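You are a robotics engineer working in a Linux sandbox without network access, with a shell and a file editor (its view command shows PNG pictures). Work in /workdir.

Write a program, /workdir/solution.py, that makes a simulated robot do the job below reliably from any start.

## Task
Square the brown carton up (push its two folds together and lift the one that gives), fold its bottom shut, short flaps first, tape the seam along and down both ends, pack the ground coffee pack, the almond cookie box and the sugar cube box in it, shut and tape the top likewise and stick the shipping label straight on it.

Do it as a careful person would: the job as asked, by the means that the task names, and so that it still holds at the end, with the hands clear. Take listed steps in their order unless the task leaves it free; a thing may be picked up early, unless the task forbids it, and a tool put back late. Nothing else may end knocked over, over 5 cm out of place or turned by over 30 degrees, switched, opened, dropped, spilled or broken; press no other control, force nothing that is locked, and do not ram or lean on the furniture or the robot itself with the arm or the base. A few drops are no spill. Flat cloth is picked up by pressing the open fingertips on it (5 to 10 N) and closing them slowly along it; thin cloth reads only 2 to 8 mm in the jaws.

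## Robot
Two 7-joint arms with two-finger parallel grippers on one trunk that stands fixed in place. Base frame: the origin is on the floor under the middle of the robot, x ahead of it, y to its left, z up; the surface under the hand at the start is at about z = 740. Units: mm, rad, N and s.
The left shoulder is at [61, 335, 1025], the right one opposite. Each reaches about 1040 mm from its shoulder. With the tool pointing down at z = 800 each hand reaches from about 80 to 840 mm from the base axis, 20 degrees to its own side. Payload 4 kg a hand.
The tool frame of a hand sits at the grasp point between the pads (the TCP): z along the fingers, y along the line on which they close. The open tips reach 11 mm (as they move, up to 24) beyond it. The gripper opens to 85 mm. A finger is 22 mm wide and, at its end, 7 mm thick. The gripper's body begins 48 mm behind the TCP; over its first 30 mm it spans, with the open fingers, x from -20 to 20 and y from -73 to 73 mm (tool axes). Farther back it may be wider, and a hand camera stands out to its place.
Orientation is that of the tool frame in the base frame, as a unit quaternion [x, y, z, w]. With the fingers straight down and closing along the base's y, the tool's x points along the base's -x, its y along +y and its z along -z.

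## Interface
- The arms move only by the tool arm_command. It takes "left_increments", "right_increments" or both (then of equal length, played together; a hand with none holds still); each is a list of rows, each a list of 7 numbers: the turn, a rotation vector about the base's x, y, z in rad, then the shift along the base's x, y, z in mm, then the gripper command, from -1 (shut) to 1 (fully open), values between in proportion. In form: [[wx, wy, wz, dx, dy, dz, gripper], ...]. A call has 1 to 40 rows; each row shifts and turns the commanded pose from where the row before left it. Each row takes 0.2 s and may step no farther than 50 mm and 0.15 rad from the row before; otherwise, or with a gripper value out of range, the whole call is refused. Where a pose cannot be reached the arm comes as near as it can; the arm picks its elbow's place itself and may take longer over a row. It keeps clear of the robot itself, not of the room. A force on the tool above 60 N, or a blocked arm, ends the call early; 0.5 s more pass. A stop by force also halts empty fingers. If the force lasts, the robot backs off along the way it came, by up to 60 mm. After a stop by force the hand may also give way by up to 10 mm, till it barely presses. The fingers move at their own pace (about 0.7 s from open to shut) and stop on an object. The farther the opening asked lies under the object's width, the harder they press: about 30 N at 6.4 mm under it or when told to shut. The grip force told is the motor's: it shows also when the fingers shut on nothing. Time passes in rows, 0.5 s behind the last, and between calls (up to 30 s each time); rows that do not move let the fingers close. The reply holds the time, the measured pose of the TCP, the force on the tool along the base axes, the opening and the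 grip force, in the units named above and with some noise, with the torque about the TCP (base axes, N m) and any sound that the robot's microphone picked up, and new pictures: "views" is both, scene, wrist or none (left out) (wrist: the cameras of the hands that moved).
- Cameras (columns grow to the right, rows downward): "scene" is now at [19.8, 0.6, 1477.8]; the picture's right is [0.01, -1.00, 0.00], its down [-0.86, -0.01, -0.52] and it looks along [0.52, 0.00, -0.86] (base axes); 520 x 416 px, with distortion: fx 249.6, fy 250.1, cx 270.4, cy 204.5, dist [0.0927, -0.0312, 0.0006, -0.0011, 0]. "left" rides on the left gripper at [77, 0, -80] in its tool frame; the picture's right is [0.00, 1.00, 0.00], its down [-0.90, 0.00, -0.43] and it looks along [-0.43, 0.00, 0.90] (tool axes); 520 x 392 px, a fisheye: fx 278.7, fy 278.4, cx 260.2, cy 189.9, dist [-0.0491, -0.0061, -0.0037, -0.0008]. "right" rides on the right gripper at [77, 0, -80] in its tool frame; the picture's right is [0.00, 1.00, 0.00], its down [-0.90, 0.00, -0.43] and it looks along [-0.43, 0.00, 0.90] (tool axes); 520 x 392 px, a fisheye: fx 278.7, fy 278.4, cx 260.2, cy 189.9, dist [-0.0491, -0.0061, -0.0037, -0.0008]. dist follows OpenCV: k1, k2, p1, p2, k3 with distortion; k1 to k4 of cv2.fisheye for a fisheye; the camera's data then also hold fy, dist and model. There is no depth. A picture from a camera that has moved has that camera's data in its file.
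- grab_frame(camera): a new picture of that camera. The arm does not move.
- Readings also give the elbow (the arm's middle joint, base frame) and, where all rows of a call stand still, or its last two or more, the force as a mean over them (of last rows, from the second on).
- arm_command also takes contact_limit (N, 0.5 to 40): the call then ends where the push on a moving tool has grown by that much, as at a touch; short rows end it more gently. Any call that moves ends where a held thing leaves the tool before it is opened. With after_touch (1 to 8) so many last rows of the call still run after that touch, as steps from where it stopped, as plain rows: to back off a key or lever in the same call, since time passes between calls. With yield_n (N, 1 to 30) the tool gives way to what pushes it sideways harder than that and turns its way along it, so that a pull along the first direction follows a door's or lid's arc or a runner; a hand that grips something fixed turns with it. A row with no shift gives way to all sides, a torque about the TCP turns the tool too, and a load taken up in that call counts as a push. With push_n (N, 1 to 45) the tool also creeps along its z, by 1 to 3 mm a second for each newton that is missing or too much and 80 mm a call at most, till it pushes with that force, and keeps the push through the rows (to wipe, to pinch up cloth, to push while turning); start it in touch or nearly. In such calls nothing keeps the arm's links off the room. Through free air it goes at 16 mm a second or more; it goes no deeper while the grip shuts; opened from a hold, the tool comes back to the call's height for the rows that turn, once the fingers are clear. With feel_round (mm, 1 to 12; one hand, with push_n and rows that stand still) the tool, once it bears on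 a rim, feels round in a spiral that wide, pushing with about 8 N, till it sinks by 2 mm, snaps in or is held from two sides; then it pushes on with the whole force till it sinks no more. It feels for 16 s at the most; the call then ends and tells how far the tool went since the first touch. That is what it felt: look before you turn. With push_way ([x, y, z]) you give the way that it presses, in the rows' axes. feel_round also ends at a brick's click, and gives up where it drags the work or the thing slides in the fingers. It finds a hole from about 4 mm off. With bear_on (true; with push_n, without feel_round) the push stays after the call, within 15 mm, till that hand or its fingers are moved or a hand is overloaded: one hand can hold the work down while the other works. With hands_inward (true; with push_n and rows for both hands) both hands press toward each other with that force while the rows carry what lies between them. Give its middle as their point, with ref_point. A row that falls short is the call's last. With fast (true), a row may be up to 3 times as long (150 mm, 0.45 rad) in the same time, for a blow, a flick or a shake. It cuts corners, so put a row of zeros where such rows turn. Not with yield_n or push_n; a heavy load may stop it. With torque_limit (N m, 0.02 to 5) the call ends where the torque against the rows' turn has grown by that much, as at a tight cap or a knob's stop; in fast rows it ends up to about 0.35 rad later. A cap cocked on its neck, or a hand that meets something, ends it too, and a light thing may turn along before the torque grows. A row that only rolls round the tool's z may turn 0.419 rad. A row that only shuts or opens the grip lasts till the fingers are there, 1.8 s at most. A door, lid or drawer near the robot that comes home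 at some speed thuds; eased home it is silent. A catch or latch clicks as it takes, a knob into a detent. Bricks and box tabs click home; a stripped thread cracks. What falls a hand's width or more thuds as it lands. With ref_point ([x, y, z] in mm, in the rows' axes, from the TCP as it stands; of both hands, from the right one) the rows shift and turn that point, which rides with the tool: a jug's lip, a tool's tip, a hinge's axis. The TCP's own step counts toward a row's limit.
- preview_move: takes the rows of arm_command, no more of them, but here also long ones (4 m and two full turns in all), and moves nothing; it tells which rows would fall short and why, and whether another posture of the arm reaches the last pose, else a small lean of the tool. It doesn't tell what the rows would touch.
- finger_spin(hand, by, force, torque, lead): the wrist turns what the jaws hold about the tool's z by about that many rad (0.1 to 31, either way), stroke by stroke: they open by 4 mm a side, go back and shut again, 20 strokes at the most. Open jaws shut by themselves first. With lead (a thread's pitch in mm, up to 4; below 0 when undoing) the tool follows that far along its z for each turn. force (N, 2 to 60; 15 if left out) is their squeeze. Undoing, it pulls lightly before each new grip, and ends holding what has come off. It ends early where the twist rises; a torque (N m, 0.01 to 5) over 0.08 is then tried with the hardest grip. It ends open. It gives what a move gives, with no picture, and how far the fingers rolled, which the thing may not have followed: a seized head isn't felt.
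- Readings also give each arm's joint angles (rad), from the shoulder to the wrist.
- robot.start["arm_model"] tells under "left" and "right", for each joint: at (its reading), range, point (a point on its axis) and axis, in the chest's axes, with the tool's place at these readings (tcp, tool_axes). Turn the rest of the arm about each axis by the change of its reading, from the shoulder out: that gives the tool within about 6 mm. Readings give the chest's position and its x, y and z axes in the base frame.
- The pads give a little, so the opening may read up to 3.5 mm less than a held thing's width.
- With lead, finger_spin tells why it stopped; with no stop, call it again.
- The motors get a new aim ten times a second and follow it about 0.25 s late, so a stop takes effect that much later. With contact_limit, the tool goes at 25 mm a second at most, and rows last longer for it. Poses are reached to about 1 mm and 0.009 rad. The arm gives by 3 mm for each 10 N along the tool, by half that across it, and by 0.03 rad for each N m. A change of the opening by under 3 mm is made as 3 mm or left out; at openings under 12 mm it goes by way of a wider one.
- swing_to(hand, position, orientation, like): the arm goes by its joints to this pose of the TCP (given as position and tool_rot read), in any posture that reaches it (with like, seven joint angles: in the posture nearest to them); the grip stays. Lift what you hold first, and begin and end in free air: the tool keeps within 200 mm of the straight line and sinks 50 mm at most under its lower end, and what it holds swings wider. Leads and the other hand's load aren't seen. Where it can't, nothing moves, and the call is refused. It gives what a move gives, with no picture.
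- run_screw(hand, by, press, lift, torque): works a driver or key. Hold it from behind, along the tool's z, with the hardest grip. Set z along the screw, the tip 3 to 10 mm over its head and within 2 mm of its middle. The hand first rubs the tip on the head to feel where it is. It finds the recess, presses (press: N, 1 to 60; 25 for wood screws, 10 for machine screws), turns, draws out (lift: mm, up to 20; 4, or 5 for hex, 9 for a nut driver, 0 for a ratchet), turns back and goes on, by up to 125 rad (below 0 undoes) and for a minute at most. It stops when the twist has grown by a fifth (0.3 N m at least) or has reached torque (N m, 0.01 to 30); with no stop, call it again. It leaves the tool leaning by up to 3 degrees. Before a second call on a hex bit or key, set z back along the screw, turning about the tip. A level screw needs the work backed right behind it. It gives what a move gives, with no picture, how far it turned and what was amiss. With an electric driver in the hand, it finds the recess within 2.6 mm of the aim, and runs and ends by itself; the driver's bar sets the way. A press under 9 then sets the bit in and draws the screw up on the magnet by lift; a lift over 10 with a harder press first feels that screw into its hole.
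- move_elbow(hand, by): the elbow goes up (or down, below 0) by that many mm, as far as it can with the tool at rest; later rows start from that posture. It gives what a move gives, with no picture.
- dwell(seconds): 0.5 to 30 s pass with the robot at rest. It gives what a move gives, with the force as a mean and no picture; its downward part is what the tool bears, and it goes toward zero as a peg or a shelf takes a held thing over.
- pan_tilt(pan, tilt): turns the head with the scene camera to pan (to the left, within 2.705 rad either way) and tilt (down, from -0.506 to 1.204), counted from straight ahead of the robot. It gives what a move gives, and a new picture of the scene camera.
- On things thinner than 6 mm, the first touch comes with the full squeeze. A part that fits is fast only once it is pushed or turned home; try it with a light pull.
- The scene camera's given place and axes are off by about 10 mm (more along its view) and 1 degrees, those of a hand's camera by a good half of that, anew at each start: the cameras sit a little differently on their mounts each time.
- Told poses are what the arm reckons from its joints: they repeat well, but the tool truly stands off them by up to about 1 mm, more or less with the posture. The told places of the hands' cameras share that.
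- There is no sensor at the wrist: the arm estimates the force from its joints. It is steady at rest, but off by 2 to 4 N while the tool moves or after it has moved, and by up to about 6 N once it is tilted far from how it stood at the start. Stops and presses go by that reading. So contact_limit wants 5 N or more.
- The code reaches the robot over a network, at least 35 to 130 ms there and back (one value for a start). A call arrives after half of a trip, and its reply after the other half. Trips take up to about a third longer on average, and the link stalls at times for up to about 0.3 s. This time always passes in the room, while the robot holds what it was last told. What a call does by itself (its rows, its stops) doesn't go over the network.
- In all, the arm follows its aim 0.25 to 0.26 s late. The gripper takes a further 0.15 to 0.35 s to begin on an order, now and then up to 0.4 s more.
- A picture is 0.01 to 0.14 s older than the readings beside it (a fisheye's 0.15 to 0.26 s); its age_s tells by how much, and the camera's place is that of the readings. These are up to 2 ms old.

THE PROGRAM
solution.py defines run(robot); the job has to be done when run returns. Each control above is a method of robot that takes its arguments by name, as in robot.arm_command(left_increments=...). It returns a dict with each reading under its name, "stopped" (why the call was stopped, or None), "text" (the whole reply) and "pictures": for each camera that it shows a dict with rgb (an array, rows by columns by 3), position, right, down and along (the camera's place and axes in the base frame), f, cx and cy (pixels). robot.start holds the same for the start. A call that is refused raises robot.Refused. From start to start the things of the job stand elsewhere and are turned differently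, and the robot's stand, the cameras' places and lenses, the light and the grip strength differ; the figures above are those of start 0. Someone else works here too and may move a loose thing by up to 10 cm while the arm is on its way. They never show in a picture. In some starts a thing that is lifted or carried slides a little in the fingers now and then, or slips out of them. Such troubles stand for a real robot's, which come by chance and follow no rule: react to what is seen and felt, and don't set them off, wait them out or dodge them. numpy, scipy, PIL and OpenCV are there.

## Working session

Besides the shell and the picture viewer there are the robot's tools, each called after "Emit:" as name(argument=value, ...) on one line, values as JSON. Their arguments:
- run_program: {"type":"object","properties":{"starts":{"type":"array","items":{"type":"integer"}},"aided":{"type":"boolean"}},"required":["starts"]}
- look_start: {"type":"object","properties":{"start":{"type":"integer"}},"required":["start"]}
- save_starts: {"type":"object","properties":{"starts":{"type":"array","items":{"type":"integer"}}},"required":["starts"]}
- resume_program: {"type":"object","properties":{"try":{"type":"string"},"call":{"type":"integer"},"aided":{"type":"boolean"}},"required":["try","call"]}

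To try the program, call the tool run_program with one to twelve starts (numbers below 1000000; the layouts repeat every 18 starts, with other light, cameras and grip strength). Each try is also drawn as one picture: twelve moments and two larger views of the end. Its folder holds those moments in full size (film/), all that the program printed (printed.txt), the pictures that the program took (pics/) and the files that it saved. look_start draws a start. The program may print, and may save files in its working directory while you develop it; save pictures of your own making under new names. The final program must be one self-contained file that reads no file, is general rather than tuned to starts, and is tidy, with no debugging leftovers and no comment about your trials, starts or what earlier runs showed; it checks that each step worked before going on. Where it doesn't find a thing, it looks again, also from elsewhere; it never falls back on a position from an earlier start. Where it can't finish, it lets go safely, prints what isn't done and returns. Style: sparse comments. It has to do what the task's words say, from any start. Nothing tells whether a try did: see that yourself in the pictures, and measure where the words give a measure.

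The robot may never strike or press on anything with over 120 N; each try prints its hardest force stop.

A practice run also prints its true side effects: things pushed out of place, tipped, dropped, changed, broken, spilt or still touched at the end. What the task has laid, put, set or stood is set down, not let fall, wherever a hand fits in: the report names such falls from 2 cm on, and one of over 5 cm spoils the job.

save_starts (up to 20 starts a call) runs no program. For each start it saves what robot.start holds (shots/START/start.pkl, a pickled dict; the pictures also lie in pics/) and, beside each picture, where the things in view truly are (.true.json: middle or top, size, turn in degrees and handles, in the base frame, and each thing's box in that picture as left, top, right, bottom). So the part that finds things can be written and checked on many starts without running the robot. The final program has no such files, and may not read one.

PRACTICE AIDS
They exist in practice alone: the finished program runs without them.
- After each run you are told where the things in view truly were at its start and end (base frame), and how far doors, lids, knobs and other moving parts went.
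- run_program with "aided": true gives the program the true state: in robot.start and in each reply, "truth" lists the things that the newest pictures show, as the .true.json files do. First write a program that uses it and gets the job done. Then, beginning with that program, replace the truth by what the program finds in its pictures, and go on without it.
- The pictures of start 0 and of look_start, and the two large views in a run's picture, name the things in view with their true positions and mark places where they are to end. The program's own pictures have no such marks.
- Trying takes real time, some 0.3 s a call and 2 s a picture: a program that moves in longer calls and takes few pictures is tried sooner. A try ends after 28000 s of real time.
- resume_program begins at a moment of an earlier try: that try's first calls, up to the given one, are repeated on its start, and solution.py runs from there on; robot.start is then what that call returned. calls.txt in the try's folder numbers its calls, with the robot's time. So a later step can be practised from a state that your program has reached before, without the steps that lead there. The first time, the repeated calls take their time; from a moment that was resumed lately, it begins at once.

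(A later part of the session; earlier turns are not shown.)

```bash
cd /workdir && wc -l src/*.py && cat src/70_job.py
```

```text
  141 src/00_base.py
  192 src/05_dbg.py
   85 src/10_arm.py
  155 src/20_bot.py
   65 src/30_shapes.py
  145 src/40_cam.py
  133 src/42_looks.py
  120 src/44_eyes.py
   58 src/45_truth.py
  195 src/50_paths.py
  159 src/60_plan.py
  577 src/70_job.py
 2025 total


class Job:
    def __init__(self, robot):
        self.bot = Bot(robot)
        self.eyes = Eyes(self.bot)
        self.places, self.box, self.depth = {}, None, None
        self.droops = (0, 35)
        self.gun, self.loaded = None, ()

    def others(self, *names):
        return {k: v for k, v in self.places.items() if k not in names}

    def park(self, *hands):
        spots = {h: vec(450, -60 + 440 * SIDE[h], 1060) for h in hands}
        paths = {h: [(p, FORWARD, 85)] for h, p in spots.items() if norm(p - self.bot.p[h]) > 10}
        if paths:
            self.bot.travel(paths)

    def guesses(self, name):
        """Yields where to look for a thing: where it was, where the head sees it, then all over the table."""
        if name in self.places:
            yield self.places.pop(name)
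        self.park(*HANDS)
        for place in self.eyes.search(name):
            yield place
            self.park(*HANDS)
        yield from (Place(x, y, 0) for y in (150, -50, -250, -450) for x in (440, 620, 800))

    def peer(self, name):
        """Measures a thing with a hand's camera from close by, and searches for it if need be."""
        height = 965 if name in (*GOODS, "label") else SAFE + 20
        for guess in self.guesses(name):
            for _ in range(2):
                point = middle(name, guess) + Z * 40
                h = "left" if point[1] > -170 else "right"
                self.park(OTHER[h])
                self.bot.travel({h: [peering_pose(h, point, height)]}, settle=1, strict=False)
                place = self.eyes.find(name, guess, [h])
                if not place:
                    break
                if norm(place.c - guess.c) < 65:
                    self.places[name] = place
                    return
                guess = place
        raise Trouble("the %s isn't to be found" % name)

    def refind(self, name, cams):
        """Looks at a thing once more; tells whether it still lies where it did."""
        before, now = self.places[name], self.eyes.find(name, self.places[name], cams)
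        if not now:
            self.peer(name)
            return False
        self.places[name] = now
        return norm(now.c - before.c) < 14 and abs(wrap(now.yaw - before.yaw)) < 6

    def survey(self):
        """Finds all things from the head, then has the hands' cameras look closer."""
        self.park(*HANDS)
        self.places = self.eyes.survey()
        for name in (*GOODS, "label", "tape gun", "flat carton"):
            self.peer(name)
        leaflet = self.eyes.align(self.places) or next(self.eyes.search("leaflet"), None)
        if leaflet:
            self.places["leaflet"] = leaflet
        dbg_found(self.bot, "leaflet", leaflet, 0)
        self.depth = ground(self.places)

    def clear(self):
        """Sets aside those of the goods that lie where the carton has to stand or that it would put out of reach."""
        bot = self.bot
        spot = working_place(bot.arm, self.others("flat carton", *GOODS), self.depth, RIM_UP, self.droops)
        for k, (name, size) in enumerate(GOODS.items()):
            place, room = self.places[name], Room({**self.others("flat carton", *list(GOODS)[:k + 1]), "open carton": spot})
            free = Room({"open carton": spot}).gap(place.put(footprint(size))) > 40
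            if free and (grasping(bot.arm, room, place, size) or dragging(bot.arm, room, self.depth, place, size)):
                continue
            for _ in range(3):
                try:
                    h = self.pick(name)
                    goal = spare_place(bot.arm, h, Room({**self.others(name), "open carton": spot}), self.depth, size)
                    dbg("   aside", name, h, goal.c, goal.yaw)
                    self.put_down(h, name, grasp_pose(goal, size), 130)
                    self.places[name] = goal
                    self.refind(name, [h])
                    break
                except Slipped:
                    self.withdraw()
                    self.peer(name)

    def slide(self, goal):
        """Drags the flat carton under the fingertips of both hands."""
        bot, flat = self.bot, self.places["flat carton"]
        turn = wrap(-90 - (flat.yaw + goal.yaw) / 2)

        def way(h, z):
            return [press_pose(h, slide_place(self.places["flat carton"], goal, k), turn, z) for k in np.linspace(0, 1, 6)]
        bot.travel({h: way(h, 110)[:1] + way(h, 6) for h in HANDS}, 880, settle=1)
        if not self.refind("flat carton", HANDS):
            return
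        bot.both(lambda h: way(h, 25)[:1], step=30)
        bot.both(lambda h: way(h, 5.5)[:1], step=6, settle=1)
        bot.both(lambda h: way(h, 5.5), step=18, turn=0.08, settle=1)
        bot.both(lambda h: way(h, 110)[-1:], settle=1)
        self.places["flat carton"] = goal
        self.refind("flat carton", HANDS)

    def square(self):
        """Pushes the folds together, lifts the left one and bends it past upright so that the tube stays open."""
        bot = self.bot
        for _ in range(6):
            flat = self.places["flat carton"]
            goal = squaring_place(bot.arm, self.places)
            if goal is not flat:
                self.slide(goal)
                continue

            def folds(h, z=0, gap=8):
                flat = self.places["flat carton"]
                return shifted(lifter_pose(flat, 0, 200 + gap) if h == "left" else blocker_pose(flat, 0, gap + 1), Z * z)
            ways = opening_paths(flat)
            bot.travel({h: [folds(h, 85), folds(h), *ways[h][::4], ways[h][-1]] for h in HANDS}, 870, settle=1)
            if not self.refind("flat carton", HANDS):
                continue
            bot.both(lambda h: [folds(h, 62)])
            down = not bot.both(lambda h: [folds(h)], step=8, touch=12) and all(bot.p[h][2] < folds(h)[0][2] + 3 for h in HANDS)
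            if down and bot.both(lambda h: [folds(h, 0, -9)], step=4, touch=8):
                break
            bot.both(lambda h: [shifted(bot.pose(h), Z * 90)])
        else:
            raise Trouble("the flat carton can't be taken by its folds")
        flat = self.places["flat carton"]
        flat = flat.moved(flat.local((bot.p["left"] + bot.p["right"]) / 2)[0] - 70, 0)
        bot.play(opening_paths(flat), step=25, settle=1)
        dbg_peek(bot, "open")
        bot.go("right", bending_pose(flat, 105, 35), bending_pose(flat, 105, 10), step=40)
        bot.go("right", *(bending_pose(flat, a) for a in (105, 109, 114)), step=8)
        dbg_peek(bot, "taken")
        bot.play({"left": [shifted(bot.pose("left"), Z * 30 - flat.e1 * 60)], "right": [bending_pose(flat, a) for a in (120, 125, 129)]}, step=20, settle=1)
        dbg_peek(bot, "bent")
        bot.wait(12)
        bot.go("right", *(bending_pose(flat, a) for a in range(125, 99, -5)), bending_pose(flat, 94, 8), bending_pose(flat, 92, 45), step=14)
        self.box = flat.moved(170 - SHOVE, 0, 90)
        dbg_peek(bot, "free")
        del self.places["flat carton"]
        self.overlook(208)
        self.see("right", "squared up", tube_looks)

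    def overlook(self, top):
        """Brings the right hand's camera over the carton; the left hand waits beside it."""
        p = self.bot.p["left"]
        aside = vec(430, max(p[1], self.box.c[1] + 270), max(p[2], 1000))
        self.bot.travel({"right": [overlook_pose(self.box, top)], "left": [(aside, FORWARD, 85)]}, 1000, settle=1)

    def see(self, cam, state, looks, *free):
        box = self.eyes.carton(cam, self.box, looks, *free)
        if not box:
            raise Trouble("the carton isn't " + state)
        self.box = box

    def see_open(self, rim, splay):
        self.overlook(rim + 70)
        self.see("right", "standing open", *open_shape(rim, 0, splay))

    def see_taped(self, top):
        self.overlook(top)
        self.see("right", "standing shut", lambda: shut_looks(top, True))
        if not self.eyes.taped(self.box, top):
            raise Trouble("the seam isn't taped")

    def carry(self, path, down):
        """Takes the carton between both hands along path(hand, gap) and sets it down at down(hand, lift, gap)."""
        bot = self.bot
        bot.travel({h: [shifted(path(h, 45)[0], Z * 60), *path(h, -6)[::3], down(h, 0, -6), down(h, 60, 45)] for h in HANDS})
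        bot.both(lambda h: path(h, 45)[:1] + path(h, 22)[:1], settle=3)
        free = dict(bot.force)
        for gap in (-6, -10, -14):
            bot.both(lambda h: path(h, gap)[:1], step=6, settle=3)
            squeeze = np.mean([(bot.force[h] - free[h]) @ self.box.e2 * SIDE[h] for h in HANDS])
            dbg("   squeeze %.1f at %d" % (squeeze, gap))
            if squeeze > 6:
                break
        else:
            raise Trouble("the hands don't hold the carton")
        ways, self.loaded = {h: path(h, gap) + [down(h, 12, gap)] for h in HANDS}, HANDS
        for k in range(0, len(ways["left"]), 5):
            bot.both(lambda h: ways[h][k:k + 5], step=22, turn=0.1, settle=1)
            give = norm(bot.p["left"] - bot.p["right"]) - norm(bot.aim["left"][0] - bot.aim["right"][0])
            dbg("   give %.1f" % give)
            if MOCK and not dbg("   mock"): continue
            if give < 3 and not bot.last["stopped"]:
                raise Slipped("the carton slipped from between the hands")
        dbg_peek(bot, "over")
        bot.both(lambda h: [down(h, -2, gap)], step=4, settle=1)
        self.loaded = ()
        dbg_peek(bot, "set")
        bot.both(lambda h: [shifted(bot.pose(h), down(h, 0, 8)[0] - down(h, 0, gap)[0])], step=8)
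        bot.both(lambda h: [down(h, 25, 30), down(h, 130, 60)], step=35)

    def stand(self):
        """Squares the tube between the hands and stands it bottom up."""
        tube, spot = self.box, working_place(self.bot.arm, self.places, self.depth, RIM_DOWN, self.droops)
        self.carry(lambda h, gap: standing_path(h, tube, spot, gap), lambda h, lift, gap: clamp_pose(h, spot, 121 + lift, 180, gap, *STAND_HOLD))
        self.box = spot
        self.see_open(RIM_DOWN, 0)

    def flip(self):
        box, spot = self.box, working_place(self.bot.arm, self.places, self.depth, RIM_UP, self.droops)
        self.carry(lambda h, gap: flipping_path(h, box, spot, gap), lambda h, lift, gap: clamp_pose(h, spot, 55 + lift, 0, gap, *FLIP_HOLD))
        self.box = spot
        self.see_open(RIM_UP, 0)

    def turn(self, spot):
        """Moves the upright carton to another place."""
        box = self.box
        self.carry(lambda h, gap: [clamp_pose(h, box.toward(spot, k), 55 + lift, 0, gap, *FLIP_HOLD) for k, lift in ((0, 0), (0, 12), (0.5, 12))],
                   lambda h, lift, gap: clamp_pose(h, spot, 55 + lift, 0, gap, *FLIP_HOLD))
        self.box = spot
        self.see_taped(RIM_UP + 4)

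    def spread(self, rim, angle):
        """Bends the long flaps outward: their creases give, and there is room for a hand."""
        bot, flaps = self.bot, spread_flaps(self.box, rim)
        bot.travel({h: [shifted(f.pose(0, 8), Z * 60 - f.out * 50), f.pose(0, 8), f.pose(angle)] for h, f in flaps.items()}, TABLE + rim + 144)
        bot.both(lambda h: [shifted(flaps[h].pose(0, 8), Z * 50), flaps[h].pose(0, 8)], step=20)
        bot.both(lambda h: [flaps[h].pose(a) for a in np.linspace(0, angle, 6)], step=14, settle=angle // 14)
        dbg_peek(bot, "spread")
        bot.both(lambda h: [flaps[h].pose(0.7 * angle), flaps[h].pose(0.4 * angle), shifted(flaps[h].pose(0.35 * angle), Z * 80)], step=25)
        self.see_open(rim, 0.45 * angle)

    def fold_short(self, rim, splay):
        """Folds both short flaps at once, then holds them down with the open right hand."""
        bot, box = self.bot, self.box
        short, long = short_flaps(box, rim), long_flaps(box, rim)
        ways = {h: [shifted(f.pose(0, 22), Z * 50), f.pose(0, 22), f.pose(120), *long[h].approach(splay), long[h].pose(90)] for h, f in short.items()}
        ways["left"] += [*span_approach(box, rim), span_pose(box, rim), side_pose(box, rim)]
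        bot.travel(ways, TABLE + rim + 120)
        bot.both(lambda h: [short[h].pose(0, 22)], step=25)
        bot.both(lambda h: [short[h].pose(a) for a in range(0, 121, 15)], step=14, settle=12)
        dbg_peek(bot, "short")
        off = {h: [f.pose(70), shifted(f.pose(60), Z * 75)] for h, f in short.items()}
        bot.play({"left": off["left"] + long["left"].approach(splay)[:1], "right": off["right"] + [holding_pose(box, rim, 135)]}, step=40, settle=1)
        self.see("right", "standing with its short flaps folded", *open_shape(rim, -60, splay * 2 / 3))
        bot.play({"left": long_flaps(self.box, rim)["left"].approach(splay), "right": [holding_pose(self.box, rim, 70)]}, step=40)
        bot.go("right", holding_pose(self.box, rim, 0), step=14, settle=1)
        dbg_peek(bot, "pressed")

    def shut(self, rim, splay):
        """Folds the short flaps, then the long ones, which stand out by up to splay; the left hand stays on the seam."""
        self.fold_short(rim, splay)
        bot, box = self.bot, self.box
        long, onto, span = long_flaps(box, rim), span_approach(box, rim), span_pose(box, rim)

        def fold(h):
            return [long[h].pose(a) for a in range(-splay, 91, 15)] + [long[h].pose(90, -3 - 5 * (h == "left"))]
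        bot.go("left", *fold("left"), step=16, settle=1)
        dbg_peek(bot, "long 1")
        bot.go("right", holding_pose(box, rim, 115), *long["right"].approach(splay))
        bot.go("right", *fold("right"), step=16, settle=6)
        dbg_peek(bot, "long 2")
        off = {h: [f.pose(60), shifted(f.pose(45), Z * 40)] for h, f in long.items()}
        bot.play({"left": off["left"] + onto[:1], "right": off["right"] + [(box.at(0, -210, rim + 130), FORWARD, 60)]})
        bot.go("left", onto[1], settle=2)
        free = bot.force["left"][2]
        bot.go("left", shifted(span, Z * 20), shifted(span, -Z * 15), step=12, settle=3)
        bot.shift("left", Z * np.clip((bot.force["left"][2] - free - 24) / 2, -8, 5), settle=3)
        dbg_peek(bot, "span %.1f" % (bot.force["left"][2] - free))
        if not 10 < bot.force["left"][2] - free < 40:
            raise Trouble("the flaps don't shut")
        self.see("left", "shut", lambda: shut_looks(rim + 4, False))

    def fetch_gun(self, then):
        bot = self.bot

        def grip(z):
            gun = self.places["tape gun"]
            return gun.at(*GUN_GRIP[:2], 29 + GUN_GRIP[2] + z), gun.R @ FORWARD, 55
        for _ in range(5):
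            bot.travel({"right": [grip(110), grip(0), grip(250), *then]}, 960, settle=1)
            if not self.refind("tape gun", ["right"]):
                continue
            bot.go("right", grip(50))
            if not bot.go("right", grip(0), step=8, touch=15) and 16 < bot.jaws("right", 0, 6) < 28:
< truncated lines 298-302 >
..."right"] > 10:
                    bot.go("right", (*grip(120)[:2], 0))
                    bot.go("right", (*grip(0)[:2], 0), step=10, settle=1)
            bot.jaws("right", 55)
        raise Trouble("the tape gun can't be taken")

    def return_gun(self):
        """Lowers the gun onto its place; if its nose hangs, it turns level in the fingers as it lands."""
        bot, gun = self.bot, self.gun
        home, self.gun = self.places["tape gun"].moved(0.3 * gun.droop, 0), None

        def grip(z):
            return home.at(*gun.p[:2], max(29 + gun.p[2], 27) + z), home.R @ FORWARD, 0
        hang = 205 * sind(max(gun.droop, 0))
        bot.travel({"right": [grip(250), grip(0)]}, carrying=True)
        bot.go("right", grip(hang + 20), carrying=True)
        bot.go("right", grip(0), step=10, settle=1)
        bot.jaws("right", 55)
        bot.shift("right", Z * 110, settle=1)
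        self.refind("tape gun", ["right"])

    def roll(self, *marks, **how):
        """Moves the gun's roller through marks (along, height, lean); gives how far it is held off the last, along the carton's axes."""
        self.bot.go("right", *(self.gun.pose(self.box, *m) for m in marks), carrying=True, **how)
        dbg_roller(self.bot, self.gun, self.box, marks[-1])
        return self.box.local(self.gun.roller(self.bot.p["right"], self.bot.R["right"])) - (marks[-1][0], 0, marks[-1][1])

    def lay(self, *marks, step):
        """Rolls through the marks; tells whether tape was heard to come off the roll."""
        self.bot.heard = ""
        self.roll(*marks, step=step, settle=2)
        return "rip" in self.bot.heard

    def bear(self, along, z, lean, free=0):
        """Moves the roller against the end wall till it bears on it firmly; gives its mark and where it touches."""
        out = math.copysign(1, along)
        for _ in range(5):
            give = self.roll((along, z, lean), step=4, settle=2)[0]
            if out * (give - free) > 6:
                return along, along + give
            along -= out * min(8 - out * (give - free), 7)
        raise Trouble("the tape gun doesn't meet the carton")

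    def tape_far_end(self, top):
        """Sticks the tape to the far wall and rolls it up onto the top; gives the roller's height there."""
        self.bot.travel({"right": self.gun.course(self.box, top, FAR_LEAN)}, carrying=True)
        self.roll((142, top + 20, FAR_LEAN), (132, top - 50, FAR_LEAN), step=30, settle=2)
        self.gun = self.eyes.gun() or self.gun
        far, touch = self.bear(110, top - 50, FAR_LEAN)
        self.box, far = self.box.moved(touch - ROLLER_END, 0), far - touch + ROLLER_END
        over = top + (6 if top > RIM_DOWN else 3)
        heard = self.lay((far, top - 3, FAR_LEAN), step=6)
        heard |= self.lay((far, top, FAR_LEAN), (far - 2, over - 2, FAR_LEAN), (far - 6, over, FAR_LEAN), (80, over, FAR_LEAN), step=4)
        if not heard:
            dbg("   NO RIP far")
        return over + np.clip(self.roll((78, over, FAR_LEAN), settle=1)[2] - 4.5, -4, 4)

    def tape_near_end(self, top, over):
        """Rolls the tape round the edge and down the near wall, and tilts the gun till its blade cuts."""
        free = self.roll((-105, over, NEAR_LEAN), (-113, over - 1, NEAR_LEAN), (-117, top - 2, NEAR_LEAN), (-117, top - 6, NEAR_LEAN), step=3, settle=2)[0]
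        near = -108
        for _ in range(3):
            heard = False
            for start, end in ((6, 34), (34, 62)):
                near, _ = self.bear(near, top - start, NEAR_LEAN, min(free, 0))
                heard |= self.lay((near, top - end, NEAR_LEAN), step=5)
            if heard:
                break
            dbg("   NO RIP near")
            self.roll((-119, top - 62, NEAR_LEAN), (-119, top - 6, NEAR_LEAN), step=8)
            near += 2
        else:
            raise Trouble("the tape doesn't stick to the near end")
        dbg_peek(self.bot, "down")
        for push, depth, lean in ((0, 61, -46), (0, 56, -42), (0, 52, -38), (2, 49, -35), (4, 46, -32)):
            self.roll((near + push, top - depth, lean), step=6, settle=2)
            if "snap" in self.bot.heard:
                return
        raise Trouble("the tape isn't cut")

    def tape(self, rim):
        """Tapes the seam from the far wall to the near one, while the left hand holds the carton."""
        bot, top = self.bot, rim + 4
        self.fetch_gun(Gun(droop=np.mean(self.droops)).course(self.box, top, FAR_LEAN))
        over = self.tape_far_end(top)
        self.roll((76, over, FAR_LEAN))
        box, side = self.box, side_pose(self.box, rim)
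        around = (side[0] + box.e2 * 40 - box.e1 * 60 + Z * 60, tool(-Z - box.e2 * 0.5, -box.e1 - box.e2), 85)
        bot.play({"left": [shifted(bot.pose("left"), Z * 27), around, shifted(side, Z * 15)], "right": [bot.pose("right")]}, carrying="right")
        bot.go("left", shifted(side, -Z * 19), step=10, settle=2)
        dbg_peek(bot, "side", "left")
        self.gun = self.eyes.gun() or self.gun
        if not self.lay((0, over, FAR_LEAN), (-96, over, NEAR_LEAN), step=8):
            raise Trouble("no tape comes off the roll")
        self.tape_near_end(top, over)
        self.roll((-135, top - 55, -38), step=8, strict=False)
        dbg_peek(bot, "cut")
        self.roll((-135, top - 30, -30, -120), (-80, top + 20, -25, -170), step=30, strict=False)
        self.droops = (self.gun.droop,)
        bot.go("left", shifted(side, Z * 30 + box.e2 * 30), shifted(side, Z * 100 + box.e2 * 80))
        self.return_gun()
        dbg_inspect(self, rim)
        self.see_taped(top)

    def drag(self, name, room):
        bot, size = self.bot, GOODS[name]
        choice = dragging(bot.arm, room, self.depth, self.places[name], size)
        if not choice:
            raise Trouble("the %s is out of reach" % name)
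        h, R, d = choice
        dbg("   drag", name, h, d)

        def over(z):
            return drag_pose(R, self.places[name], size, z)
        self.park(OTHER[h])
        bot.travel({h: [over(90), over(0), shifted(over(0), d), shifted(over(150), d)]}, 990, settle=1)
        if self.refind(name, [h]):
            bot.go(h, over(15), step=30)
            if bot.go(h, over(-8), step=4, touch=5):
                bot.go(h, shifted(bot.pose(h), -Z * 3), shifted(bot.pose(h), d - Z * 3), step=8, settle=1)
                self.places[name] = Place(*(self.places[name].c + d)[:2], self.places[name].yaw)
            bot.shift(h, Z * 110, settle=1)
            self.refind(name, [h])

    def pick(self, name, then=()):
        """Takes one of the goods with a hand that also reaches the poses in then, and tells which; one that lies badly is dragged first."""
        bot, size = self.bot, GOODS[name]

        def grasp(z):
            return grasp_pose(self.places[name], size, z)
        for _ in range(8):
            room = Room({**self.others(name), **({"open carton": self.box} if self.box else {})})
            choice = grasping(bot.arm, room, self.places[name], size, then)
            if not choice:
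                self.drag(name, room)
                continue
            h, self.places[name] = choice
            self.park(OTHER[h])
            bot.travel({h: [grasp(85), grasp(0), grasp(200)]}, 990, settle=1)
            if not self.refind(name, [h]):
                continue
            bot.go(h, grasp(35))
            if not bot.go(h, grasp(0), step=8, touch=10) and abs(bot.jaws(h, size[1] - 8) + 1.5 - size[1]) < 5:
                self.loaded = (h,)
                bot.go(h, (*grasp(215)[:2], bot.grip[h]), step=35, settle=1, carrying=True)
                return h
            bot.jaws(h, size[1] + 18)
        raise Trouble("the %s can't be taken" % name)

    def put_down(self, h, name, pose, height):
        """Brings one of the goods from that height over the pose down to it, till it touches, and lets go."""
        bot, down = self.bot, (*pose[:2], self.bot.grip[h])
        bot.travel({h: [shifted(down, Z * height), down]}, 965, settle=1, carrying=True)
        if bot.width[h] < GOODS[name][1] - 6:
            raise Slipped("the %s slipped out" % name)
        slid, hang = self.eyes.slip(h, name) or (0 * Z, 15)
        down = shifted(down, -down[1] @ slid)
        bot.go(h, shifted(down, Z * height), shifted(down, Z * (20 + hang)), step=20, carrying=True)
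        bot.go(h, shifted(down, -Z * 8), step=4, touch=6)
        dbg_peek(bot, "stowed", h)
        bot.jaws(h, GOODS[name][1] + 12)
        self.loaded = ()
        bot.shift(h, Z * height, step=30, settle=1)

    def stow(self, name, along, level):
        for _ in range(3):
            try:
                pose = stow_pose(self.box, GOODS[name], along, level)
                h = self.pick(name, [shifted(pose, Z * (200 - level))])
                self.put_down(h, name, pose, 200 - level)
            except Slipped:
                self.withdraw()
                self.overlook(RIM_UP + 70)
                h = "right"
            self.box = self.eyes.carton(h, self.box, *open_shape(RIM_UP, 0, SPLAY * 2 / 3)) or self.box
            if self.eyes.packed(h, name, self.box):
                del self.places[name]
                return
            self.peer(name)
        raise Trouble("the %s doesn't get into the carton" % name)

    def pack(self):
        coffee, cookies, sugar = GOODS
        self.stow(coffee, 36, FLOOR)
        self.stow(cookies, -36, FLOOR)
        self.stow(sugar, 31, FLOOR + GOODS[coffee][2])
        self.see_open(RIM_UP, SPLAY * 2 / 3)

    def take_label(self, goal, top):
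        """Takes the label by its free end and gives the left hand's pose that holds it straight, just over the goal."""
        bot = self.bot
        for _ in range(4):
            self.peer("label")
            self.park("right")
            label = self.places["label"]
            way = label_path(label, self.box)
            bot.travel({"left": way}, 960)
            bot.go("left", way[1], settle=1)
            if norm((self.eyes.find("label", label, ["left"]) or label).c - label.c) < 22:
                break
            bot.go("left", way[0])
        else:
            raise Trouble("the label can't be taken")
        beside, on, lay = label_poses(label, goal, top)
        bot.go("left", beside, step=25)
        bot.go("left", on, step=10, settle=1)
        bot.jaws("left", 0, 5)
        bot.shift("left", Z * 20, step=7)
        bot.go("left", (*shifted(dipped(on, 125, 27), -label.e1 * 20)[:2], 0), step=30, settle=1)
        bot.travel({"left": [dipped(lay, 80, 20), shifted(lay, Z * 30), lay, shifted(lay, -goal.e1 * 40)]}, 930, step=35, carrying=True)
        inward = goal.moved(0, -10)
        bot.go("left", shifted(lay, Z * 30 + inward.c - goal.c), step=25, strict=False)
        bot.travel({"right": [overlook_pose(inward, top + 20)]}, 1000, settle=1)
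        held = self.eyes.label(inward, top + 28)
        if not held:
            raise Trouble("the label isn't in the hand")
        turn = rot(Z, goal.yaw - held.yaw)
        return goal.c + turn @ (bot.p["left"] - held.c) * (1, 1, 0) + Z * (lay[0][2] - TABLE), turn @ lay[1], 0

    def label(self):
        """Holds the label to a long flap while the other hand sticks it, then presses it all over."""
        bot, top = self.bot, RIM_UP + 4
        spot = labelling_place(bot.arm, self.places, self.box)
        if spot is not self.box:
            self.turn(spot)
        box, goal = self.box, self.box.moved(0, 38)
        lay = self.take_label(goal, top)
        finger = tips_at(tool(-Z + box.e2 * 0.6, -box.e2), goal.at(28, -5, top), 0, 11)
        bot.travel({"right": [shifted(finger, Z * 80 - box.e2 * 50), finger]}, 960)
        bot.go("left", shifted(lay, Z * 30), lay, step=8, settle=1)
        dbg_peek(bot, "label down", "right")
        bot.go("right", shifted(finger, Z * 25), step=25)
        bot.go("right", shifted(finger, -Z * 10), step=4, touch=8)
        bot.go("left", (lay[0] + Z * 3, lay[1], 16), settle=3)
        bot.shift("left", -box.e1 * 40, step=6, strict=False)
        dbg_peek(bot, "label free", "right")
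        bot.play({"left": [dipped(shifted(bot.pose("left"), box.e1 * 15), 60, 20)], "right": [shifted(finger, Z * 40)]}, strict=False)
        bot.go("left", tips_at(tool(-Z - box.e2 * 0.5, box.e1), box.at(20, 220, top + 110), 16), strict=False)
        for along in (36, 0, -36):
            dab = tips_at(tool(-Z, box.e1), goal.at(along, 0, top), 26)
            bot.go("right", shifted(dab, Z * 25), shifted(dab, Z * 8), step=25)
            bot.go("right", shifted(dab, -Z * 12), step=4, touch=8)
            bot.go("right", shifted(dab, Z * 25), step=15)
        bot.travel({"right": [overlook_pose(goal, top - 20)]}, 900, settle=1)
        stuck = self.eyes.label(goal, top)
        dbg_peek(bot, "label end")
        self.park(*HANDS)
        if not stuck or norm(stuck.c - goal.c) > 20 or abs(stuck.yaw - goal.yaw) > 8:
            raise Trouble("the label doesn't lie straight on the carton")

    def withdraw(self):
        """Opens the hands that held something and lifts them."""
        hands, self.loaded = self.loaded, ()
        self.bot.play({h: [(*self.bot.aim[h], 85)] for h in hands}, settle=3)
        self.bot.play({h: [raised(h, shifted(self.bot.pose(h), Y * SIDE[h] * 40 * (len(hands) - 1)), SAFE)] for h in hands}, strict=False)

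    def let_go(self):
        """Sets down what the hands hold and takes them out of the way."""
        bot = self.bot
        if self.loaded:
            bot.play({h: [shifted(bot.pose(h), Z * (TABLE + 25 - bot.p[h][2]))] for h in self.loaded}, step=8, touch=8, strict=False)
            self.withdraw()
        for h in HANDS:
            bot.go(h, raised(h, bot.pose(h), SAFE + 60), strict=False)
        if self.gun:
            self.return_gun()
        self.park(*HANDS)

    def steps(self):
        return (("finding the things", lambda: (self.survey(), self.clear())), ("squaring the carton", self.square), ("standing it bottom up", self.stand),
                ("folding the bottom", lambda: (self.spread(RIM_DOWN, 45), self.shut(RIM_DOWN, 30))), ("taping the bottom", lambda: self.tape(RIM_DOWN)),
                ("turning the carton over", self.flip), ("opening the top", lambda: self.spread(RIM_UP, 85)), ("packing", self.pack),
                ("folding the top", lambda: self.shut(RIM_UP, SPLAY)), ("taping the top", lambda: self.tape(RIM_UP)), ("labelling", self.label))


def run(robot):
    robot = dbg_robot(robot)
    job = Job(robot)
    steps = job.steps()
    for k, (name, step) in enumerate(steps):
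        if dbg_stage(job, k, name): continue
        try:
            step()
        except (Trouble, robot.Refused) as trouble:
            dbg_fail(job, trouble)
            print("Stopped: %s. Not done: %s." % (trouble, ", ".join(n for n, _ in steps[k:])))
            with contextlib.suppress(Trouble, robot.Refused):
                job.let_go()
            return
    dbg_stage(job, len(steps), "end")
```

```bash
cd /workdir && cat src/00_base.py src/10_arm.py src/20_bot.py src/30_shapes.py
```

```text
"""Sets up a flat carton, tapes its bottom, packs three goods, tapes its top and labels it. Units: mm, degrees, N."""
import contextlib
import copy
import itertools
import math
import re

import cv2
import numpy as np
from scipy.optimize import least_squares, minimize
from scipy.spatial import ConvexHull
from scipy.spatial.transform import Rotation as Rot

X, Y, Z = np.eye(3)
HANDS = ("left", "right")
SIDE, OTHER = {"left": 1, "right": -1}, {"left": "right", "right": "left"}
SHOULDER = {h: np.array([61.0, 335 * s, 1025]) for h, s in SIDE.items()}
TABLE = 740.0
SAFE = 1030.0


class Trouble(Exception):
    """A step didn't work."""


class Slipped(Trouble):
    """The held thing left the hand."""


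class Short(Trouble):
    """The arm fell short of a pose."""


def vec(*a):
    return np.array(a, float)


def norm(v):
    return float(np.linalg.norm(v))


def unit(v):
    return np.asarray(v, float) / norm(v)


def cosd(a):
    return math.cos(math.radians(a))


def sind(a):
    return math.sin(math.radians(a))


def wrap(a, period=360):
    return (a + period / 2) % period - period / 2


def rot(axis, deg):
    return Rot.from_rotvec(unit(axis) * math.radians(deg)).as_matrix()


def turn_between(a, b):
    return Rot.from_matrix(b @ a.T).as_rotvec()


class Place:
    """A pose on the table."""

    def __init__(self, x, y, yaw):
        c, s = cosd(yaw), sind(yaw)
        self.yaw, self.c, self.R = yaw, vec(x, y, TABLE), np.array([[c, -s, 0], [s, c, 0], [0, 0, 1]])
        self.e1, self.e2 = self.R[:, 0], self.R[:, 1]

    def at(self, a, b, z=0):
        return self.c + self.R @ (a, b, z)

    def put(self, points):
        return self.c + np.asarray(points, float) @ self.R.T

    def local(self, points):
        return (np.asarray(points, float) - self.c) @ self.R

    def moved(self, a, b, turn=0):
        return Place(*self.at(a, b)[:2], self.yaw + turn)

    def toward(self, other, k):
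        return Place(*(self.c + (other.c - self.c) * k)[:2], self.yaw + wrap(other.yaw - self.yaw) * k)


def tool(z, x):
    """Tool axes with the fingers along z and the camera's side towards x."""
    z = unit(z)
    x = unit(np.asarray(x, float) - z * np.dot(x, z))
    return np.column_stack([x, np.cross(z, x), z])


def tip(opening):
    """How far the fingertips reach beyond the TCP."""
    return math.sqrt(57.5**2 - (opening / 2 - 5.5)**2) - 33


def tips_at(R, point, opening, edge=0):
    """The pose (place, axes, opening) that has the fingertips' middle, or their edge along the tool's x, at point."""
    return np.asarray(point, float) - R @ (edge, 0, tip(opening)), R, opening


def touching(R, point, n, opening):
    """The pose in which the fingertips, pushing along n, just touch the plane through point."""
    return tips_at(R, point - n * (11 * abs(R[:, 0] @ n) + (opening / 2 + 7) * abs(R[:, 1] @ n)), opening)


def within_reach(h, point, R):
    """The axes R of a hand that points down, leaned towards its shoulder as far as it must to reach point."""
    way = (point - SHOULDER[h]) * (1, 1, 0)
    most = math.sqrt(680**2 - (point[2] - 755)**2)
    return rot(np.cross(way, Z), np.clip((norm(way) - most) / 4.5, 0, 40)) @ R


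def reaching(h, pose):
    return pose[0], within_reach(h, pose[0], pose[1]), pose[2]


def shifted(pose, d):
    return (pose[0] + d, *pose[1:])


def wrist(h, pose):
    """The wrist's place, seen from the shoulder."""
    return pose[0] - pose[1][:, 2] * 310 - SHOULDER[h]


def raised(h, pose, z):
    """The pose lifted to that height, and drawn towards the shoulder if the arm is too short for it."""
    if pose[0][2] >= z:
        return pose
    pose = shifted(pose, Z * (z - pose[0][2]))
    way, up = wrist(h, pose) * (1, 1, 0), wrist(h, pose)[2]
    return shifted(pose, -unit(way) * max(0, norm(way) - math.sqrt(720**2 - up**2)))


FORWARD = tool(-Z, X)


class Arm:
    """Kinematics of one arm, in the base frame."""

    def __init__(self, start, hand):
        m = start["arm_model"][hand]
        axes, chest = np.array(start["chest axes"], float).T, vec(*start["chest position"])
        self.side = SIDE[hand]
        self.at, self.range = vec(*m["at"]), np.array(m["range"])
        self.point = np.array(m["point"]) @ axes.T + chest
        self.axis = np.array([unit(axes @ a) for a in m["axis"]])
        self.tcp = axes @ m["tcp"] + chest
        self.R = Rot.from_matrix(axes @ np.array(m["tool_axes"]).T).as_matrix()
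        self.K = np.array([np.cross(np.eye(3), a) for a in self.axis])
        self.KK = self.K @ self.K

    def forward(self, q):
        d = (q - self.at)[:, None, None]
        turns = np.eye(3) + np.sin(d) * self.K + (1 - np.cos(d)) * self.KK
        R, t, points, axes = np.eye(3), np.zeros(3), np.zeros((7, 3)), np.zeros((7, 3))
        for i in range(7):
            points[i], axes[i] = R @ self.point[i] + t, R @ self.axis[i]
            R = R @ turns[i]
            t = points[i] - R @ self.point[i]
        return R @ self.tcp + t, R @ self.R, points, axes

    def inverse(self, p, R, q, rounds=40, fixed=None):
        q = np.array(q, float)
        for _ in range(rounds):
            tcp, Rq, points, axes = self.forward(q)
            e = np.concatenate([(p - tcp) / 300, cv2.Rodrigues(R @ Rq.T)[0][:, 0]])
            if e @ e < 2e-5:
                return q, True
            arm = (tcp - points) / 300
            J = np.hstack([axes[:, [1, 2, 0]] * arm[:, [2, 0, 1]] - axes[:, [2, 0, 1]] * arm[:, [1, 2, 0]], axes]).T
            if fixed is not None:
                J[:, fixed] = 0
            dq = J.T @ np.linalg.solve(J @ J.T + 1e-3 * np.eye(6), e)
            q = np.clip(q + dq * min(1, 0.4 / max(np.abs(dq).max(), 1e-9)), self.range[:, 0], self.range[:, 1])
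        return q, False

    def ease(self, q):
        """How far a posture is from the joints' ends, a straight wrist or shoulder, the table and the other arm."""
        tcp, _, (*_, elbow, _, _, _), _ = self.forward(q)
        room = np.minimum(q - self.range[:, 0], self.range[:, 1] - q) * [1, 1, 1, 3, 1, 2, 1]
        return min(room.min(), 0.25 + 0.6 * abs(q[5]), 0.04 + 0.55 * max(q[1], 0), (elbow[2] - 900) / 250,
                   (self.side * elbow[1] - min(110, self.side * tcp[1] + 140)) / 200)

    def follow(self, q, poses, floor=-1.0):
        """The least ease along a path that starts in posture q."""
        p, R = self.forward(q)[:2]
        worst = 9.0
        for p1, R1, *_ in poses:
            a = turn_between(R, R1)
            n = int(max(norm(p1 - p) / 90, norm(a) / 0.3)) + 1
            for k in range(1, n + 1):
                q, ok = self.inverse(p + (p1 - p) * k / n, cv2.Rodrigues(a * k / n)[0] @ R, q, 8)
                worst = min(worst, self.ease(q)) if ok else -1.0
                if worst <= floor:
                    return worst
            p, R = p1, R1
        return worst

    def postures(self, p, R):
        """Postures that reach a pose, for several places of the elbow and both ways of the wrist."""
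        for q3 in (-0.6, -0.3, -0.9, 0.0, -1.2, 0.3, -1.5):
            for q5, q7 in ((0, 0), (0, 2), (0, -2), (-1.8, 0), (1.8, 0), (-1.8, 2), (-1.8, -2)):
                q, ok = self.inverse(p, R, [-0.1, 0.7, q3, 1.7, q5, 1.1, q7], 25, fixed=2)
                if ok:
                    other = q * [1, 1, 1, 1, 1, -1, 1]
                    other[[4, 6]] -= math.pi * np.sign(q[[4, 6]])
                    yield from (q, other)
                    break

    def best(self, poses, near=None):
        """The ease and the first posture of the easiest way along a path, with a usual wrist and a posture like near preferred."""
        top, choice = -1.0, None
        for q in self.postures(*poses[0][:2]):
            share = (0.3 if q[5] < 0 else 1) * (1 if near is None else 1 - 0.06 * np.abs(q - near).max())
            ease = min(self.follow(q, poses, top / share if top > 0 else top), 0.5)
            score = ease * share if ease > 0 else ease
            if score > top:
                top, choice = score, q
        return top, choice


def roll_of(h, R):
    """How a hand is rolled: 0 with its camera ahead, 90 with it outward, -180 with it towards the robot."""
    axis = np.cross(R[:, 2], -Z)
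    x = R[:, 0] if norm(axis) < 1e-6 else rot(axis, math.degrees(math.atan2(norm(axis), -R[2, 2]))) @ R[:, 0]
    return wrap(SIDE[h] * math.degrees(math.atan2(x[1], x[0])) + 40) - 40


def rolled(h, roll):
    return rot(Z, SIDE[h] * roll) @ FORWARD


class Bot:
    """Moves the hands along paths of poses (place, axes, opening) and keeps the last readings."""

    def __init__(self, robot):
        self.robot = robot
        self.arm = {h: Arm(robot.start, h) for h in HANDS}
        self.p, self.R, self.q, self.force, self.width, self.aim = {}, {}, {}, {}, {}, {}
        self.heard = ""
        self.read(robot.start)
        self.grip = dict(self.width)

    def read(self, reply, loaded=()):
        """The hands in loaded keep their commanded pose, which a load may bend them away from."""
        self.last = reply
        self.heard += str(reply.get("heard", ""))
        for h in HANDS:
            self.p[h], self.R[h] = vec(*reply[h + "_position"]), Rot.from_quat(reply[h + "_tool_rot"]).as_matrix()
            self.q[h], self.width[h] = vec(*reply[h + "_joint angles"]), reply[h + "_grip_width"]
            self.force[h] = vec(*reply.get(h + "_mean force", reply[h + "_wrist_force"]))
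            if h not in loaded:
                self.aim[h] = (self.p[h], self.R[h])

    def pose(self, h):
        return (*self.aim[h], self.grip[h])

    def rows(self, paths, step, turn):
        """The pose of each row, the hands passing their paths' poses at the same time."""
        out = {h: [self.pose(h)] for h in paths}
        for k in range(max(map(len, paths.values()))):
            legs = {}
            for h, path in paths.items():
                (p, R, _), (p1, R1, opening) = out[h][-1], path[min(k, len(path) - 1)]
                legs[h] = (p, R, p1 - p, turn_between(R, R1), opening)
            n = math.ceil(max(max(norm(d) / step, norm(a) / turn, 0.5) for _, _, d, a, _ in legs.values()))
            for h, (p, R, d, a, opening) in legs.items():
                out[h] += [(p + d * i / n, cv2.Rodrigues(a * i / n)[0] @ R, opening) for i in range(1, n + 1)]
        return {h: v[1:] for h, v in out.items()}

    def play(self, paths, step=49.0, turn=0.149, settle=0, touch=None, carrying=False, strict=True):
        """Plays the paths together. With touch (N), tells whether they ended early on a touch."""
        todo = {h: v + v[-1:] * settle for h, v in self.rows(paths, step, turn).items()}
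        while any(todo.values()):
            args = {"contact_limit": touch} if touch else {}
            for h, v in todo.items():
                args[h + "_increments"] = [[*map(float, turn_between(a[1], b[1])), *map(float, b[0] - a[0]), float(np.clip(b[2] / 42.5 - 1, -1, 1))]
                                           for a, b in zip([self.aim[h]] + v, v[:40])]
            reply = self.robot.arm_command(**args)
            stop, short = reply["stopped"] or "", "out of reach" in reply["text"]
            row = re.search(r"row (\d+)", stop)
            n = min(int(row[1]) if row else 40, len(v))
            for h, v in todo.items():
                self.aim[h], self.grip[h] = v[n - 1][:2], v[n - 1][2]
            self.read(reply, () if stop else [h for h in HANDS if not (short and h in todo)])
            dbg_call(self)
            if "left the tool" in stop:
                if carrying is True or carrying and carrying + " hand" in stop:
                    raise Slipped("the held thing slipped out")
            elif "changed by" in stop:
                return True
            elif stop:
                raise Trouble("a hand ran into something")
            elif short and strict and any(norm(self.p[h] - v[n - 1][0]) > 12 or norm(turn_between(self.R[h], v[n - 1][1])) > 0.12 for h, v in todo.items()):
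                raise Short("a pose is out of reach")
            todo = self.rows({h: v[n - 1:] for h, v in todo.items()}, 49.9, 0.1499) if stop or short and n < len(v) else {h: v[n:] for h, v in todo.items()}
        return False

    def go(self, h, *poses, **how):
        return self.play({h: poses}, **how)

    def both(self, path, **how):
        return self.play({h: path(h) for h in HANDS}, **how)

    def shift(self, h, d, **how):
        return self.go(h, shifted(self.pose(h), d), **how)

    def jaws(self, h, opening, settle=4):
        self.go(h, (*self.aim[h], opening), settle=settle)
        return self.width[h]

    def route(self, h, path, height, wide):
        """A way through the free air to a path, nearer to the shoulder if need be, and the ease of both."""
        up, over = raised(h, self.pose(h), height), raised(h, path[0], height)
        a, b = roll_of(h, up[1]), roll_of(h, over[1])
        half = cv2.Rodrigues(turn_between(up[1], over[1]) / 2)[0] @ up[1] if abs(a - b) < 100 else rolled(h, (a + b) / 2)
        mid = (up[0] + over[0]) / 2 + Y * SIDE[h] * wide * (abs(a - b) > 60)
        ways = []
        for pull in (0, 80, 160):
            way = [up, (mid + unit((SHOULDER[h] - mid) * (1, 1, 0)) * pull, half, over[2]), over]
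            ways.append((self.arm[h].follow(self.q[h], way + list(path)), way))
            if ways[-1][0] >= 0.15:
                break
        return max(ways, key=lambda w: w[0])

    def swing(self, h, pose, q):
        """Goes to a pose by the joints, by way of a place near the shoulder if the straight way is refused; tells whether it got there."""
        def to(p, R, like):
            try:
                self.read(self.robot.swing_to(hand=h, position=p.tolist(), orientation=Rot.from_matrix(R).as_quat().tolist(), like=like.tolist()), [OTHER[h]])
                dbg_call(self)
                return True
            except self.robot.Refused as why:
                dbg("   REFUSED", str(why)[:200])
                return False
        there = self.arm[h].inverse(*pose[:2], q, 80)[0]
        if to(*pose[:2], there):
            return True
        near = vec(400, 330 * SIDE[h], SAFE + 70)
        ways = [(np.abs(way - there).max(), R, way) for R in (FORWARD, rolled(h, -60)) for way in self.arm[h].postures(near, R)]
        return to(near, *min(ways, key=lambda w: w[0])[1:]) and to(*pose[:2], there)

    def travel(self, paths, height=SAFE, again=False, **how):
        """Brings each hand through the free air to the first pose of its path, in a posture that suits the whole path."""
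        routes, swings, high = {}, {}, max(SAFE, height) + 60
        for h, path in paths.items():
            now, routes[h] = self.route(h, path, height, 60 * (len(paths) > 1))
            now *= 0.3 if self.q[h][5] < 0 < now and not how.get("carrying") else 1
            if now < (0.06 if how.get("carrying") else 0.15) or again:
                up, _, over = routes[h]
                ease, q = self.arm[h].best([over, *path], self.q[h])
                dbg("   posture", h, "%.2f -> %.2f" % (now, ease), q)
                if ease > (-1 if again else now + 0.03):
                    if again or self.arm[h].follow(self.q[h], routes[h]) < 0.05 or q[5] * self.q[h][5] < 0:
                        routes[h], over = [raised(h, up, high)], raised(h, over, high)
                    swings[h] = (over, q)
        try:
            if swings:
                self.play({h: routes[h][:1] for h in paths}, **{**how, "strict": False})
                for h in sorted(paths, key=lambda h: -norm(paths[h][0][0] - self.p[OTHER[h]])):
                    if routes[h][1:]:
                        self.go(h, *routes[h][1:], **how)
                    if h in swings and not self.swing(h, *swings[h]):
                        self.go(h, *self.route(h, paths[h], height, 0)[1], **how)
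            self.play({h: ([] if swings else routes[h]) + [paths[h][0]] for h in paths}, **how)
        except Short:
            dbg("   SHORT in travel")
            if again:
                raise
            self.travel(paths, height, True, **how)
        self.aim.update({h: (self.p[h], self.R[h]) for h in paths})

    def wait(self, seconds):
        self.read(self.robot.dwell(seconds=seconds), HANDS)


def block(a0, a1, b0, b1, z0, z1):
    return vec(*itertools.product((a0, a1), (b0, b1), (z0, z1)))


def drum(a, b, r, z0, z1, n=16):
    return vec(*[(a + r * cosd(t), b + r * sind(t), z) for t in np.arange(n) * 360 / n for z in (z0, z1)])


GOODS = {"ground coffee pack": (115, 58, 40), "almond cookie box": (110, 52, 38), "sugar cube box": (85, 55, 30)}
BULK = {
    "flat carton": [block(-100, 241, -121, 121, 0, 10)],
    "tape gun": [drum(33, 10, 56, 0, 58, 8), block(60, 154, -63, -15, 0, 58), block(-153, -20, -29, -5, 0, 50)],
    "label": [block(-25, 86, -60, 60, 0, 77), block(-51, 0, -30, 30, 70, 77)],
    "leaflet": [np.vstack([block(0, 193, -210, 210, 0, 25), block(180, 193, -210, 210, 0, 265)])],
    "open carton": [np.vstack([block(-104, 104, -74, 74, 0, 178), block(-104, 104, -128, 128, 150, 165)])],
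    **{name: [block(-a / 2, a / 2, -b / 2, b / 2, 0, c)] for name, (a, b, c) in GOODS.items()},
}


def middle(name, place):
    return place.at(70 * (name == "flat carton"), 0)


def outline(a0, a1, b0, b1, z, spacing=25):
    a, b = (np.linspace(lo, hi, int((hi - lo) / spacing) + 2) for lo, hi in ((a0, a1), (b0, b1)))
    return vec(*[(i, j, z) for i in a for j in (b0, b1)], *[(i, j, z) for j in b[1:-1] for i in (a0, a1)])


def filled(a0, a1, b0, b1, z, spacing=25):
    a, b = (np.linspace(lo, hi, int((hi - lo) / spacing) + 2) for lo, hi in ((a0, a1), (b0, b1)))
    return vec(*itertools.product(a, b, [z]))


def footprint(size, z=12):
    return filled(-size[0] / 2, size[0] / 2, -size[1] / 2, size[1] / 2, z)


def hand_points(pose):
    """Points on the hand's hull: fingers, knuckles, camera and wrist."""
    p, R, opening = pose
    w = opening / 2
    cuts = ((0, -11, 11, w + 7), (30, -11, 11, w + 12), (35, -20, 20, w + 17), (60, -20, 20, min(73, w + 40)), (95, -20, 20, min(73, w + 61)),
            (105, -58, 97, 22), (145, -58, 97, 22), (145, -45, 45, 45), (215, -45, 45, 45), (285, -45, 45, 45))
    points = np.vstack([outline(x0, x1, -y, y, tip(opening) - back, 45) for back, x0, x1, y in cuts])
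    return p + points @ R.T


class Room:
    """The things on the table, as obstacles."""

    def __init__(self, places):
        self.planes = [ConvexHull(place.put(part)).equations for name, place in places.items() for part in BULK[name]]

    def gap(self, points):
        """The least distance of each set of points (the last but one axis) from the things."""
        return np.min([(points @ e[:, :3].T + e[:, 3]).max(-1).min(-1) for e in self.planes], 0)


def ground(places):
    """A function for how deep points lie within the part of the table that the things show to be there."""
    feet = [place.put(block(-60, 200, -50, 50, 0, 0) if name == "flat carton" else np.vstack(BULK[name])) for name, place in places.items()]
    e = ConvexHull(np.vstack(feet)[:, :2]).equations
    return lambda points: -(points[..., :2] @ e[:, :2].T + e[:, 2]).max(-1)
```

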